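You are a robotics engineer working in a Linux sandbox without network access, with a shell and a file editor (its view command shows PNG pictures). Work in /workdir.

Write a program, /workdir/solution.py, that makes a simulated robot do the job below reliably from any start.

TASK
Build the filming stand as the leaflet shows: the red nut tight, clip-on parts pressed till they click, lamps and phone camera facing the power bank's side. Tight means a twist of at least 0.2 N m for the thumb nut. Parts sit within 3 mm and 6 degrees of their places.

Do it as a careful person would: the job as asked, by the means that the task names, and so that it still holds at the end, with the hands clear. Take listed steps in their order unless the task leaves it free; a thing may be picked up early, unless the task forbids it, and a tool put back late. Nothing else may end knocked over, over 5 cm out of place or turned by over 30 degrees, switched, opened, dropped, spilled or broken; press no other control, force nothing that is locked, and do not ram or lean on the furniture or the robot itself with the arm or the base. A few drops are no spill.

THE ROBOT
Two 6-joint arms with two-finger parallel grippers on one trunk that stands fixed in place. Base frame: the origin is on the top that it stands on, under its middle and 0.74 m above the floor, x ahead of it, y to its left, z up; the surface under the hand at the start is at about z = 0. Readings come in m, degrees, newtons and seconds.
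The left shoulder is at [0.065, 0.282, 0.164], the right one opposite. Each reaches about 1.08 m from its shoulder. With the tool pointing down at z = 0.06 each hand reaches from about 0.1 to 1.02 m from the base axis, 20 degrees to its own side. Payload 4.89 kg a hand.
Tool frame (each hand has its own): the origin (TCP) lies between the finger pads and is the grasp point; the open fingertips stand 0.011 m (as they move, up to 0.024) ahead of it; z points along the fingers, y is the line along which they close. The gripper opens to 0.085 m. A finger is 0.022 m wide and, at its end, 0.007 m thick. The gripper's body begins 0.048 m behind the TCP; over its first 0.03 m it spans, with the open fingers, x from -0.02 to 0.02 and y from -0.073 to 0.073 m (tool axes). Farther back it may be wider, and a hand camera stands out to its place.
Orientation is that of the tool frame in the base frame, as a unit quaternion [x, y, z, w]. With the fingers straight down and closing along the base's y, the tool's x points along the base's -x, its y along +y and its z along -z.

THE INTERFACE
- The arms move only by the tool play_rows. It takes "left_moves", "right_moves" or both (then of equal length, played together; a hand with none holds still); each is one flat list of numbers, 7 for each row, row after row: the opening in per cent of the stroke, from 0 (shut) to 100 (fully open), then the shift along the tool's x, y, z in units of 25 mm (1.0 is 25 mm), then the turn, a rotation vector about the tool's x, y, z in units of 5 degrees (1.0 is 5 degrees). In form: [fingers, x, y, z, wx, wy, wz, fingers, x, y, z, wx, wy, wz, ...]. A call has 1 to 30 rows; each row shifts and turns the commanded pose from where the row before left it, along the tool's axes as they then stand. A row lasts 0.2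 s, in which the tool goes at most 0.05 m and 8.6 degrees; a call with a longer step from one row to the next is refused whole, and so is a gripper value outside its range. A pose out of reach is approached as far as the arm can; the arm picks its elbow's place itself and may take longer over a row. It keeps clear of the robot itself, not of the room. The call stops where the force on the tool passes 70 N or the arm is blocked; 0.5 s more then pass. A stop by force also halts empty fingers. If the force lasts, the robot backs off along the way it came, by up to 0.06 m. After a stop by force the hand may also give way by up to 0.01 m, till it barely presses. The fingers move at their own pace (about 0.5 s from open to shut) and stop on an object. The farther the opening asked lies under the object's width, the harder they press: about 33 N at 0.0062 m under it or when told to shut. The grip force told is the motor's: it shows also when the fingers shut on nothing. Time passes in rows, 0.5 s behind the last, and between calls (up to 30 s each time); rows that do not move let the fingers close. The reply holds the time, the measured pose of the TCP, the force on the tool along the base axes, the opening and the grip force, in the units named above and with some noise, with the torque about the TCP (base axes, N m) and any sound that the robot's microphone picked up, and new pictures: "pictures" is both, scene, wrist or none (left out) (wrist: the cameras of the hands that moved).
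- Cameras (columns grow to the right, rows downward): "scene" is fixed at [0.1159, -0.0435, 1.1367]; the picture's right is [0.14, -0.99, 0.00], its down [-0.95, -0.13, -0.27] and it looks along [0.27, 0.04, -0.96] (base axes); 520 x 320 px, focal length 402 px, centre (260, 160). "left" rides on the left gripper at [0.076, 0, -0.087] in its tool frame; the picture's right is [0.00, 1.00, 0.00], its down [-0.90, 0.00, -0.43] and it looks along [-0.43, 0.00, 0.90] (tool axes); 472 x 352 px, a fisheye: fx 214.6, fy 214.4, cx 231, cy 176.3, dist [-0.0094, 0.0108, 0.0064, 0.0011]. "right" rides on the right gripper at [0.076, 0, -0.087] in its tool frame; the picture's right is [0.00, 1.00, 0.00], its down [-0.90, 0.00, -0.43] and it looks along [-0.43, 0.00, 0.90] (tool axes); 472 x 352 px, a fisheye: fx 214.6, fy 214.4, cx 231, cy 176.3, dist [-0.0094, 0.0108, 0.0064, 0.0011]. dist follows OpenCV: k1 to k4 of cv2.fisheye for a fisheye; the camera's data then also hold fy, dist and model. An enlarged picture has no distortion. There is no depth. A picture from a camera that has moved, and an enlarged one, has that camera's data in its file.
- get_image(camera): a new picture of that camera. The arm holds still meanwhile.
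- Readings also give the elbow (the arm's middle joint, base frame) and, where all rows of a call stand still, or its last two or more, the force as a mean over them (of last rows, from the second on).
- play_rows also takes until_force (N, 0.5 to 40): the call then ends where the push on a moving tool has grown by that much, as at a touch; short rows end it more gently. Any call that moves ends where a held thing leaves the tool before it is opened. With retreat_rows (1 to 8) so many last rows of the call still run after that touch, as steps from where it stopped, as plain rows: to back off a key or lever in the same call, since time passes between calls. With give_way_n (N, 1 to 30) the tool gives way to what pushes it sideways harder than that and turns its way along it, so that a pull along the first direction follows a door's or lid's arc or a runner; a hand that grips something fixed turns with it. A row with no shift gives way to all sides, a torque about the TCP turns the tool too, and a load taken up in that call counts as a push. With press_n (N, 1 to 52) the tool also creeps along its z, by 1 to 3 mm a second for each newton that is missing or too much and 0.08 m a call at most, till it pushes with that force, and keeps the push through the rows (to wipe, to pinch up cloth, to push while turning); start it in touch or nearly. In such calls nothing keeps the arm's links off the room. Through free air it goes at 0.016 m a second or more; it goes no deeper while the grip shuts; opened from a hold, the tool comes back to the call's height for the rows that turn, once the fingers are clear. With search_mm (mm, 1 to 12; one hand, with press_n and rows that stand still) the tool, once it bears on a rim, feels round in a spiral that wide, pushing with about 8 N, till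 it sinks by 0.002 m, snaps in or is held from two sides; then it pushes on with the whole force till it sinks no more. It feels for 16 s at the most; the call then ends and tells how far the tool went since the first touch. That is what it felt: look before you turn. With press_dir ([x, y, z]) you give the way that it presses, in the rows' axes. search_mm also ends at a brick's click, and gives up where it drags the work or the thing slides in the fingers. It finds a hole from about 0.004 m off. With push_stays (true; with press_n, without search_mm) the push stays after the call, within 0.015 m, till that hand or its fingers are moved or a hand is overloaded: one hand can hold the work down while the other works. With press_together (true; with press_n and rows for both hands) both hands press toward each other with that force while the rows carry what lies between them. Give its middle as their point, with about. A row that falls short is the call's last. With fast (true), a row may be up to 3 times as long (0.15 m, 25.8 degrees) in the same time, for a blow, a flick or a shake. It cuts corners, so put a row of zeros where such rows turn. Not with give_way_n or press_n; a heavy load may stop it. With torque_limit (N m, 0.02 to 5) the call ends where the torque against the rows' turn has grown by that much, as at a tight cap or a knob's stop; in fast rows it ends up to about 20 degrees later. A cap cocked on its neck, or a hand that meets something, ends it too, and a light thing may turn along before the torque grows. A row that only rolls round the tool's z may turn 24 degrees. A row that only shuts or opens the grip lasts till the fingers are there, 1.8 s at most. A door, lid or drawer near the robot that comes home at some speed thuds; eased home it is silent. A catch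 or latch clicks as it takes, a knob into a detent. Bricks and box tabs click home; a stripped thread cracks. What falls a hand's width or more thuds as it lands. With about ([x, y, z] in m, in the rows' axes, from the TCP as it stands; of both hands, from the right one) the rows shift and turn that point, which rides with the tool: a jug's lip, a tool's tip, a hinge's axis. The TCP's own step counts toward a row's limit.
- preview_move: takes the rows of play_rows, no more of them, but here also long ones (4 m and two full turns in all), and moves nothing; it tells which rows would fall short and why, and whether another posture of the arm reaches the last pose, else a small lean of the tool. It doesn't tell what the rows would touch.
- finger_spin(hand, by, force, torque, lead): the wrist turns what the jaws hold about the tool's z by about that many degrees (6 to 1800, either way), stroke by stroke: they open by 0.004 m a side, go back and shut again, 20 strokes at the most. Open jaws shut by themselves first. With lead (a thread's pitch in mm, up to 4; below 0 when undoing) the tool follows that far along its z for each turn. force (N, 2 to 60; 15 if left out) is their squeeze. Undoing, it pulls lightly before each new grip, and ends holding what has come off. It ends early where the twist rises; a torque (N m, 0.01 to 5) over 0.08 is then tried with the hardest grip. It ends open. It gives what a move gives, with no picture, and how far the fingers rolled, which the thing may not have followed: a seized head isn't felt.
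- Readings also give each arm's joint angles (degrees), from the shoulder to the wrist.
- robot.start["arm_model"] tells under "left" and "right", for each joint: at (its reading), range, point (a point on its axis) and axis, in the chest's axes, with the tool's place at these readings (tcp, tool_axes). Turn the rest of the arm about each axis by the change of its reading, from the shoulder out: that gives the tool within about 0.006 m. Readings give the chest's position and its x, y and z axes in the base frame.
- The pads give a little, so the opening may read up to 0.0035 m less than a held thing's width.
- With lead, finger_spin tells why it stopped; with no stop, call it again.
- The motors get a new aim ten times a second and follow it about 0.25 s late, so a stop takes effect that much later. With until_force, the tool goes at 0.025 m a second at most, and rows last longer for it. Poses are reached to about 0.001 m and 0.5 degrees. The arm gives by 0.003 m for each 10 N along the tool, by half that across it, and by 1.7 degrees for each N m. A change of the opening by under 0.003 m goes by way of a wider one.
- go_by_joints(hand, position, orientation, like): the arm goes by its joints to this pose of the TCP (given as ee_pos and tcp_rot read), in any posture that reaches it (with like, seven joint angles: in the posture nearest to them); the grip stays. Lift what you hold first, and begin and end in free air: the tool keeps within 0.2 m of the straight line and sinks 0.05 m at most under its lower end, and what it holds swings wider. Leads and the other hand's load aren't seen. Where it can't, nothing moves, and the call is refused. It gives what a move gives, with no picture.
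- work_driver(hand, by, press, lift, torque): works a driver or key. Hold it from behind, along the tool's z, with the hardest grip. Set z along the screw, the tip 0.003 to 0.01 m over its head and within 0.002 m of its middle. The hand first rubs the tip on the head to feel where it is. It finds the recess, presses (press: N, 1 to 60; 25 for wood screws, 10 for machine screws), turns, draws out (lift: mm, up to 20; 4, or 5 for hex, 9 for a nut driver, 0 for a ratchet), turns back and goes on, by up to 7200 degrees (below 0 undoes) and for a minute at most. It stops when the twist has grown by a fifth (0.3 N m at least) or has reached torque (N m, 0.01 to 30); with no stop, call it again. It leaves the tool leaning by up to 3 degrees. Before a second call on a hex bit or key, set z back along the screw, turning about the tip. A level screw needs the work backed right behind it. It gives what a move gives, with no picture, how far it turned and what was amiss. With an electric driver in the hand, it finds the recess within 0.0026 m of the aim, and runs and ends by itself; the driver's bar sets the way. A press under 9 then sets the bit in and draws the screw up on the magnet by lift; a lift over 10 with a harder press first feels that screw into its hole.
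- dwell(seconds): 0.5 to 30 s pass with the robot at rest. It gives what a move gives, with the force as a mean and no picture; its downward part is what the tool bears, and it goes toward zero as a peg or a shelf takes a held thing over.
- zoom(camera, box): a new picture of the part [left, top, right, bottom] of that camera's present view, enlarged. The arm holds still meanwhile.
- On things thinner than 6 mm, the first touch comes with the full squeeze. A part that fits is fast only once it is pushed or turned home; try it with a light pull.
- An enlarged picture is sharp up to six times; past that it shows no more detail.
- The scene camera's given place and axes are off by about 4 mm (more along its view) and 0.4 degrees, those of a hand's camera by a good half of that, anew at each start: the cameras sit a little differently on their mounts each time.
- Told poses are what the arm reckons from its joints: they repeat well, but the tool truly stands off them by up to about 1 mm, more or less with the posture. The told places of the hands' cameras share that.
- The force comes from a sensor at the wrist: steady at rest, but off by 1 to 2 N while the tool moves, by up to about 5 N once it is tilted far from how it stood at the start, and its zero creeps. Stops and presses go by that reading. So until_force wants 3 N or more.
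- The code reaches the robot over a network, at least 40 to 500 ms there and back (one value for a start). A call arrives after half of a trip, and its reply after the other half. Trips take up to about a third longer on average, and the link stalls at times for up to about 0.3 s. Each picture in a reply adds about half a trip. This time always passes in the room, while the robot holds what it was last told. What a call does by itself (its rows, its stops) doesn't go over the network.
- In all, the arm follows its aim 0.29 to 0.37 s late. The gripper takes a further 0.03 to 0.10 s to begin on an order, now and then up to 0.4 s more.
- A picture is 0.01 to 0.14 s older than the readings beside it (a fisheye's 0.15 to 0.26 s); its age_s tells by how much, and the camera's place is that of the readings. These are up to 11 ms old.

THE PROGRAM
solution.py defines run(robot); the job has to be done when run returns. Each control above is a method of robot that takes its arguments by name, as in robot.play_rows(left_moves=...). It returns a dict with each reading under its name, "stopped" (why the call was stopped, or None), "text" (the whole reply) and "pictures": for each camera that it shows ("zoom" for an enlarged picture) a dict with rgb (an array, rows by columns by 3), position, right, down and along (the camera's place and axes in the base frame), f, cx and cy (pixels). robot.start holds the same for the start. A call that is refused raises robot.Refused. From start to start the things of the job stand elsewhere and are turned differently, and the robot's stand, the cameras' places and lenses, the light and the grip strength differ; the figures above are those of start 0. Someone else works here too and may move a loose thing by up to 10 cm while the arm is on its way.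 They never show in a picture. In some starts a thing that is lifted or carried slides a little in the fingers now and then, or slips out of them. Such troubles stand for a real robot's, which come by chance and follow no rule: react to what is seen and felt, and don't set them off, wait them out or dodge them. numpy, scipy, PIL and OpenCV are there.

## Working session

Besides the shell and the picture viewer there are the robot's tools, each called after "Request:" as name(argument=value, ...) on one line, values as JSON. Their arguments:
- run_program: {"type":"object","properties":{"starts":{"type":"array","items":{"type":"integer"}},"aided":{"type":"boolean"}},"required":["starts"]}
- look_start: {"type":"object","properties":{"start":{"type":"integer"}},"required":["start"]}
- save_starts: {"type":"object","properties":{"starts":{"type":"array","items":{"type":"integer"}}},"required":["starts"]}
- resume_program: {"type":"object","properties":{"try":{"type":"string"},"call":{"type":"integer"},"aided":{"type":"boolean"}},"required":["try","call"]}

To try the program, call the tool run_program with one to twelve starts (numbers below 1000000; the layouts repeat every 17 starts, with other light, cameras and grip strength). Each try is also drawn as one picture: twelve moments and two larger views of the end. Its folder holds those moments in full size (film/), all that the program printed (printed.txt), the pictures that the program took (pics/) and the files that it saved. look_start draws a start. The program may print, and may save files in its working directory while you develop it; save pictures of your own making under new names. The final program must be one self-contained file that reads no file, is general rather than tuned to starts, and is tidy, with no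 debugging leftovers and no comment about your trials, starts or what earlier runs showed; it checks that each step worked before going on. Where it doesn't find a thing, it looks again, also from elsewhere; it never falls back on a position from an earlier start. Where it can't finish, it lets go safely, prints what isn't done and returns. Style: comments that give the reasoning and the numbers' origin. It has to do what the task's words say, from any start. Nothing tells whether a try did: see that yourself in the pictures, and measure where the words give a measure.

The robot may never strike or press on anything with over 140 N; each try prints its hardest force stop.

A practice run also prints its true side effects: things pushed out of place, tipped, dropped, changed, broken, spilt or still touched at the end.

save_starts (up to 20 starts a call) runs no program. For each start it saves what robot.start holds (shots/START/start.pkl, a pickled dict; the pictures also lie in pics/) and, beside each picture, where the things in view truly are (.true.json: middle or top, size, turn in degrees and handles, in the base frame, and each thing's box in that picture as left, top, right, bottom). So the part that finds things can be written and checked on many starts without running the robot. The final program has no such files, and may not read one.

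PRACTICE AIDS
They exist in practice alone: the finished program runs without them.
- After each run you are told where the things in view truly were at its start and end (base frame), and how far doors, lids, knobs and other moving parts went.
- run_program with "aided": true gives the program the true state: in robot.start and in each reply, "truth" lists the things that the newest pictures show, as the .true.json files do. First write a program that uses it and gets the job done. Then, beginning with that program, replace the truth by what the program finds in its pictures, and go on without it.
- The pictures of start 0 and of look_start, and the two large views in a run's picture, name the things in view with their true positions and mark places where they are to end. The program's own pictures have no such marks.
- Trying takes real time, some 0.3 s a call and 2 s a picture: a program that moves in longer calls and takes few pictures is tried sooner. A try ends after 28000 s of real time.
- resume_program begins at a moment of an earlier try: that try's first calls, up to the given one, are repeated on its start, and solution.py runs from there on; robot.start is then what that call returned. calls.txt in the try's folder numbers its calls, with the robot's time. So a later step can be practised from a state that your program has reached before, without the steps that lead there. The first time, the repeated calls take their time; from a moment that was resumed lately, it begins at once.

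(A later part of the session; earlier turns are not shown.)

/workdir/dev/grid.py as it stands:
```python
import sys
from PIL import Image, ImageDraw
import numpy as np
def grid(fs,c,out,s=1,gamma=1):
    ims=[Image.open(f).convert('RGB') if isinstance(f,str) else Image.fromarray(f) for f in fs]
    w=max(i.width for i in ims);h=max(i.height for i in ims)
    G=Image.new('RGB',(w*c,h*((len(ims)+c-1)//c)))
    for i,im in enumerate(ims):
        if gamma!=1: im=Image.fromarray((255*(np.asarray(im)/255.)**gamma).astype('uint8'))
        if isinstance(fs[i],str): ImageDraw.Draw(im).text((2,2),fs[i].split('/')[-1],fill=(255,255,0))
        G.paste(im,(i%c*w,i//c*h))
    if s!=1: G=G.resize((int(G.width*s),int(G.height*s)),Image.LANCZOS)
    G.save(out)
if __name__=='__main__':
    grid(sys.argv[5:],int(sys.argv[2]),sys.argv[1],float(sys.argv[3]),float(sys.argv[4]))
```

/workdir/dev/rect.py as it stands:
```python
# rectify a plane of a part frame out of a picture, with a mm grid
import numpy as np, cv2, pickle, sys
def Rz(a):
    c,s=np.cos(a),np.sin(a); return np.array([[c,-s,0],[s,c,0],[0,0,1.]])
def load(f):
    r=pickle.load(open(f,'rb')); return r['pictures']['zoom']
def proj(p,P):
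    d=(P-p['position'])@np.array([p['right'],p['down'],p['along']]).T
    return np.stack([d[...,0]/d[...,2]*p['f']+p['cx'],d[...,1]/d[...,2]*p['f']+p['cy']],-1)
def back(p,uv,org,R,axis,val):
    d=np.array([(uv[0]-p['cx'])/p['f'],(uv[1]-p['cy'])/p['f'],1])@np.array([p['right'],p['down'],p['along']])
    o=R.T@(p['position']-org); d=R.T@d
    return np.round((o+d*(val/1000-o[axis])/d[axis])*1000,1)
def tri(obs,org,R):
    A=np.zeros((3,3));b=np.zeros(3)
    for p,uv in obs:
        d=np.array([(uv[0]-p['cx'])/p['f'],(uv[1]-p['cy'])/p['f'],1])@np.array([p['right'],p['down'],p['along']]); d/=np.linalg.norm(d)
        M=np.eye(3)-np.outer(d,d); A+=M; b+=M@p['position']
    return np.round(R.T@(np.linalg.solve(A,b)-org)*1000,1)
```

Request:
run_program(starts=[3], aided=true)

```text
start 3: the program ran to its end; ended at 192 s after 118 calls; force stops 0; side effects: none; picture: runs/005_start3/film.png
truly, at the start (base frame, m): cast foot middle [0.229, -0.072, 0.02], turned 83.0 degrees; power bank middle [0.214, 0.311, 0.011], turned -8.0 degrees; cross bar middle [0.432, -0.139, 0.018], turned 71.0 degrees; purple phone middle [0.406, 0.297, 0.043], turned -91.0 degrees; blue filter middle [0.347, 0.341, 0.044], turned -91.0 degrees; orange filter middle [0.345, 0.259, 0.044], turned -91.0 degrees; square column middle [0.493, 0.218, 0.064], turned 4.0 degrees; thumb nut middle [0.305, -0.395, 0.006], turned -154.0 degrees; phone cradle middle [0.264, 0.091, 0.016], turned -168.0 degrees; video lamp middle [0.17, -0.279, 0.033], turned -57.0 degrees; video lamp middle [0.43, -0.365, 0.033], turned -35.0 degrees; microphone middle [0.32, -0.304, 0.038], turned -81.0 degrees; foam windshield middle [0.496, -0.388, 0.02], turned -8.0 degrees; bar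 rest middle [0.483, -0.157, 0.006], turned -86.0 degrees; leaflet middle [0.684, -0.047, 0.133], turned -95.0 degrees; slotted block middle [0.375, 0.262, 0.014], turned -91.0 degrees
truly, at the end (base frame, m): cast foot middle [0.229, -0.072, 0.02], turned 83.0 degrees; power bank middle [0.214, 0.311, 0.011], turned -8.0 degrees; cross bar middle [0.432, -0.139, 0.018], turned 71.0 degrees; purple phone middle [0.406, 0.297, 0.043], turned -91.0 degrees; blue filter middle [0.347, 0.341, 0.044], turned -91.0 degrees; orange filter middle [0.345, 0.259, 0.044], turned -91.0 degrees; square column middle [0.493, 0.218, 0.064], turned 4.0 degrees; thumb nut middle [0.305, -0.395, 0.006], turned -154.0 degrees; phone cradle middle [0.265, 0.092, 0.016], turned -168.0 degrees; video lamp middle [0.17, -0.279, 0.033], turned -57.0 degrees; video lamp middle [0.431, -0.364, 0.033], turned -35.0 degrees; microphone middle [0.32, -0.304, 0.038], turned -81.0 degrees; foam windshield middle [0.496, -0.387, 0.02], turned -8.0 degrees; bar rest middle [0.483, -0.157, 0.006], turned -86.0 degrees; slotted block middle [0.375, 0.262, 0.014], turned -91.0 degrees; leaflet middle [0.684, -0.047, 0.133], turned -95.0 degrees
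.0, 1.0, 0.0], [0.0, 0.0, 1.0]]
stopped in row 5 (right hand): the force on the tool changed by as much as was asked; the commanded pose now lies on the row's line, as far along as the tool got
mic 0.0156 42.0 [-0.1, 0.2, 0.3]
[0.1, 0.1, -0.4]
STOP stopped in row 5 (right hand): the force on the tool changed by as much as was asked; the commanded pose now lies on the row's line, as far along as the tool got
t: 156.4
left_ee_pos: [0.3809, 0.1094, 0.3295]
left_tcp_rot: [0.595, 0.598, -0.383, 0.377]
left_wrist_force: [1.7, -2.1, 3.5]
left_torque: [0.57, 0.16, -0.14]
left_opening: 0.0851
left_grip_force: 0.0
left_joint angles: [-7.8, -23.6, 0.0, 127.3, 87.2, 26.2, -107.8]
left_elbow: [-0.108, 0.3898, 0.5532]
right_ee_pos: [0.3207, -0.3043, 0.0698]
right_tcp_rot: [0.001, 1.0, 0.0, 0.001]
right_wrist_force: [0.0, 0.3, 0.7]
right_torque: [-0.04, -0.01, 0.02]
right_opening: 0.0156
right_grip_force: 41.9
right_joint angles: [-4.1, -20.8, 0.0, 150.3, 129.6, 90.0, -4.0]
right_elbow: [-0.0899, -0.4021, 0.5611]
right joints allow a turn about the tool's z of: [180.0, -170.0]
chest position: [-0.0001, -0.0001, 0.1641]
chest axes: [[1.0, 0.0, 0.0], [0.0, 1.0, 0.0], [0.0, 0.0, 1.0]]
stopped in row 5 (right hand): the force on the tool changed by as much as was asked; the commanded pose now lies on the row's line, as far along as the tool got
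wind 0.0315 40.9 [-0.1, 0.4, 0.2]
[0.1, 0.4, -0.1]
STOP stopped in row 5 (right hand): the force on the tool changed by as much as was asked; the commanded pose now lies on the row's line, as far along as the tool got
t: 188.7
left_ee_pos: [0.3809, 0.1094, 0.3295]
left_tcp_rot: [0.595, 0.598, -0.383, 0.377]
left_wrist_force: [1.8, -2.3, 3.8]
left_torque: [0.6, 0.15, -0.17]
left_opening: 0.0851
left_grip_force: 0.1
left_joint angles: [-7.8, -23.6, 0.0, 127.3, 87.2, 26.2, -107.8]
left_elbow: [-0.108, 0.3898, 0.5532]
right_ee_pos: [0.4964, -0.3875, 0.0353]
right_tcp_rot: [-0.002, 1.0, 0.001, 0.001]
right_wrist_force: [0.6, 0.0, 0.7]
right_torque: [0.0, 0.06, 0.0]
right_opening: 0.0315
right_grip_force: 41.2
right_joint angles: [-13.6, 9.6, 0.0, 131.7, 141.3, 89.9, -13.8]
right_elbow: [0.1311, -0.4301, 0.5831]
right joints allow a turn about the tool's z of: [180.0, -160.0]
chest position: [-0.0001, -0.0001, 0.1641]
chest axes: [[1.0, 0.0, 0.0], [0.0, 1.0, 0.0], [0.0, 0.0, 1.0]]
stopped in row 5 (right hand): the force on the tool changed by as much as was asked; the commanded pose now lies on the row's line, as far along as the tool got
```

```bash
cd /workdir/runs/005_start3; grep -E "^(cradle|lamp|mic|wind|\[)" printed.txt; python3 ../../dev/grid.py /tmp/a.png 4 0.8 0.5 cradle_?.png under_*.png under2_*.png;  python3 ../../dev/grid.py /tmp/b.png 5 0.68 0.6 post_?.png wind_?.png grip_?.png own_c.png held_*.png
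```

```text
cradle 0.0201 41.7 [-0.1, -0.1, 1.3]
[0.3, 0.0, 0.1]
lamp 0.054 41.4 [0.1, 0.2, 0.5]
[0.1, 0.0, -0.6]
mic 0.0156 42.0 [-0.1, 0.2, 0.3]
[0.1, 0.1, -0.4]
wind 0.0315 40.9 [-0.1, 0.4, 0.2]
[0.1, 0.4, -0.1]
```

View /tmp/a.png

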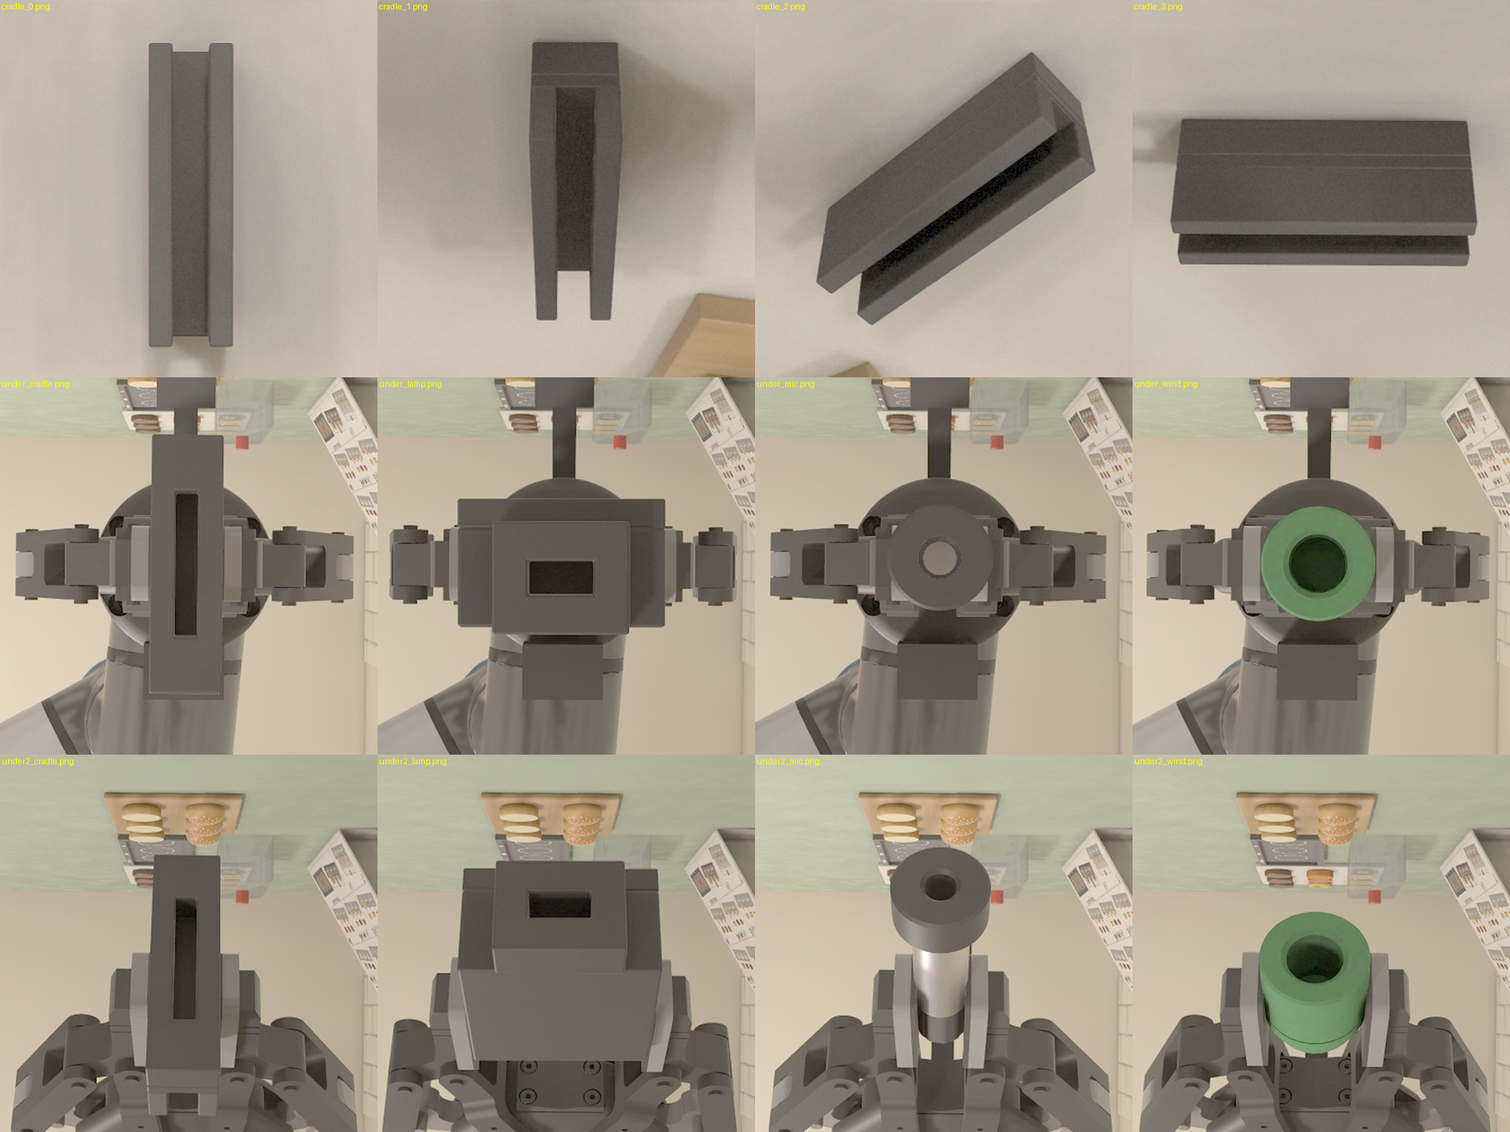

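View /tmp/b.png

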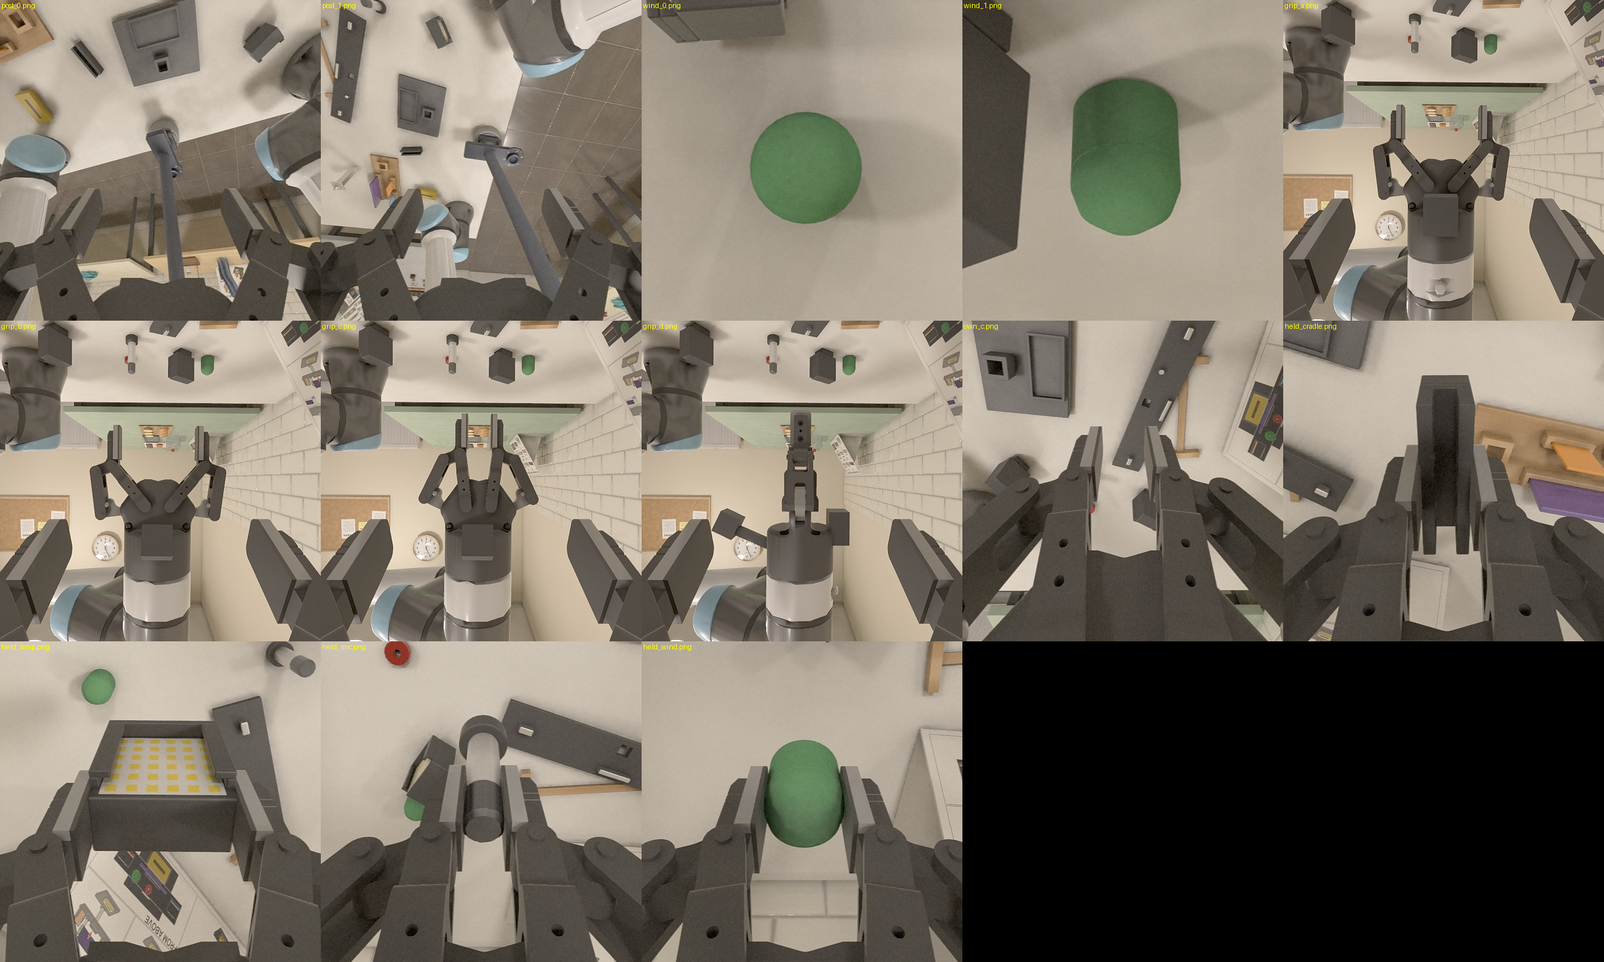

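```bash
cd /workdir/runs/005_start3; python3 -c "
import sys; sys.path.insert(0,'/workdir/dev')
from rect import *
from grid import grid
def ortho(p,org,u,v,ur,vr,s=2.4):
    U,V=np.meshgrid(np.arange(ur[0],ur[1],1/s),np.arange(vr[0],vr[1],1/s))
    P=np.array(org)+U[...,None]*np.array(u)/1000+V[...,None]*np.array(v)/1000
    uv=proj(p,P).astype('f4')-0.5
    im=cv2.remap(p['rgb'],uv[...,0],uv[...,1],cv2.INTER_CUBIC)
    im=(255*(im/255)**0.6).astype('uint8')
    for a in range(int(np.ceil(ur[0]/20))*20,ur[1],20):
        x=int((a-ur[0])*s); im[::4,x]=(255,0,0); cv2.putText(im,str(a),(x,10),0,.35,(0,0,255))
    for a in range(int(np.ceil(vr[0]/20))*20,vr[1],20):
        y=int((a-vr[0])*s); im[y,::4]=(255,0,0); cv2.putText(im,str(a),(0,y),0,.35,(0,0,255))
    return im
ims=[ortho(load('grip_d.pkl'),[.38,-.06,.25],[-1,0,0],[0,0,-1],(-80,125),(-170,40)),
 ortho(load('grip_c.pkl'),[.38,-.06+.011,.25],[-1,0,0],[0,0,-1],(-100,100),(-170,40)),
 ortho(load('grip_b.pkl'),[.38,-.06+.011,.25],[-1,0,0],[0,0,-1],(-100,100),(-170,40))]
grid(ims,3,'/tmp/a.png')
a,b=load('post_0.pkl'),load('post_1.pkl')
ims=[cv2.resize(a['rgb'][140:330,170:330],None,fx=3,fy=3),cv2.resize(b['rgb'][140:330,180:340],None,fx=3,fy=3)]
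grid(ims,2,'/tmp/b.png',1,0.7)
"
```

```text
(no output)
```

View /tmp/a.png

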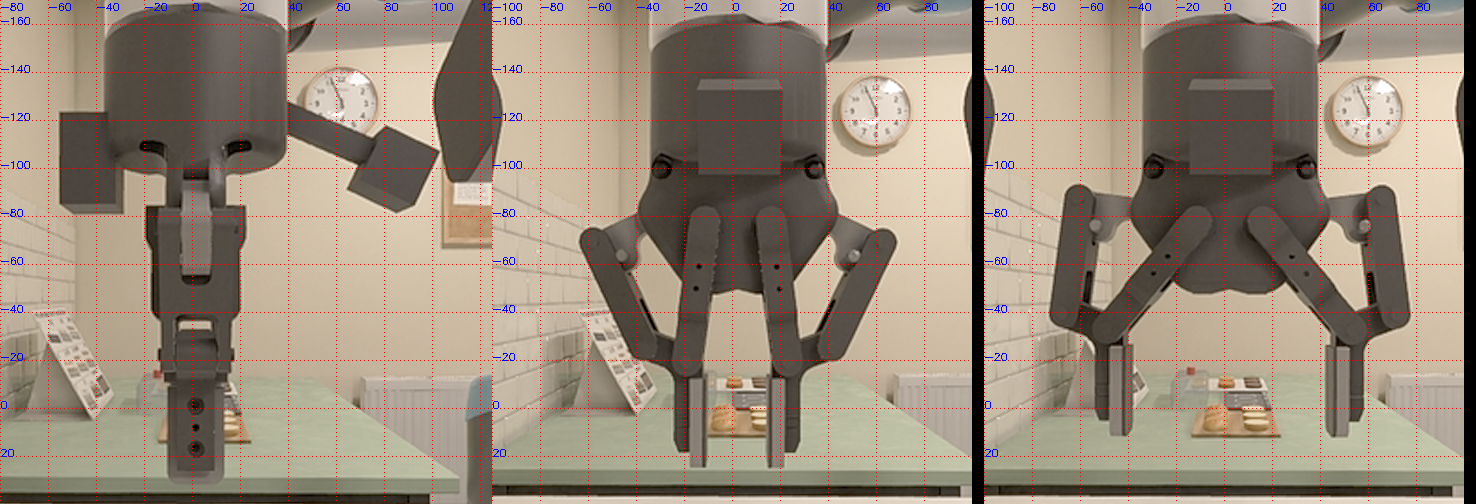

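View /tmp/b.png

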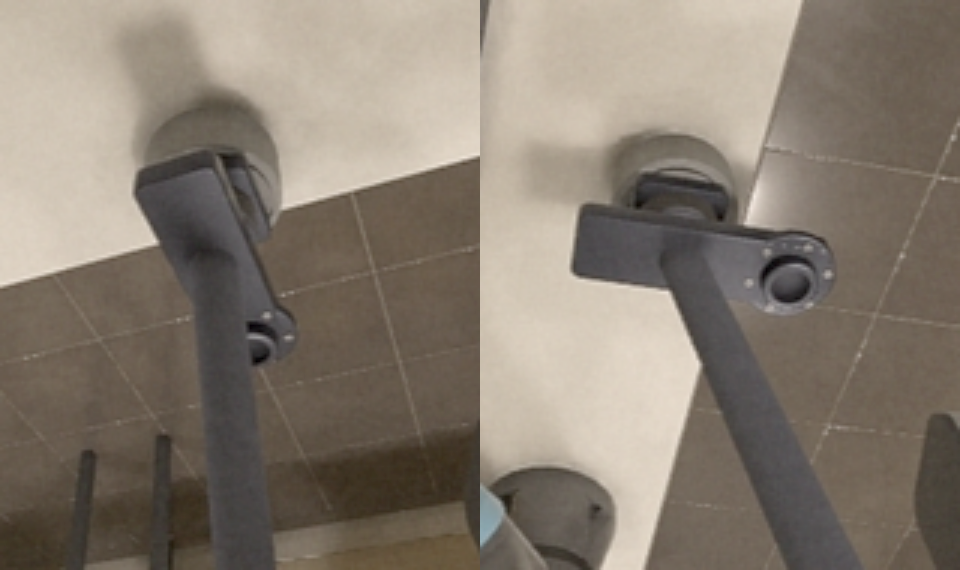

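```bash
cd /workdir/runs/005_start3; python3 -c "
import sys; sys.path.insert(0,'/workdir/dev')
from rect import *
a,b=load('post_0.pkl'),load('post_1.pkl')
A=lambda u,v:(170+u/3,140+v/3); B=lambda u,v:(180+(u-480)/3,140+v/3)
o=np.zeros(3);R=np.eye(3)
print('plate corners',tri([(a,A(135,185)),(b,B(570,275))],o,R),tri([(a,A(215,165)),(b,B(582,212))],o,R))
print('ring',tri([(a,A(258,348)),(b,B(790,282))],o,R))
print('pole foot',tri([(a,A(212,262)),(b,B(683,258))],o,R))
print('base',back(a,A(213,95),o,R,2,0),back(b,B(670,132),o,R,2,0),back(b,B(748,215),o,R,2,0))
print('pole',back(a,A(242,568),o,R,1,0),back(b,B(828,568),o,R,1,0),back(b,B(795,568),o,R,1,0),back(b,B(862,568),o,R,1,0))
print(a['position'],b['position'])
"
```

```text
plate corners [ 73.3  22.9 106.3] [ 70.7 -26.9 104.8]
ring [-77.7  -6.2 119.7]
pole foot [ -4.6   0.9 100.4]
base [ 54.2 -21.4   0. ] [ 11.9 -49.    0. ] [-66.   12.4   0. ]
pole [-41.5   0.  292. ] [-61.7   0.  345.9] [-45.8   0.  347.8] [-78.3   0.  344. ]
[ 0.3218 -0.1097  0.4654] [ 0.071  -0.2845  0.5571]
```

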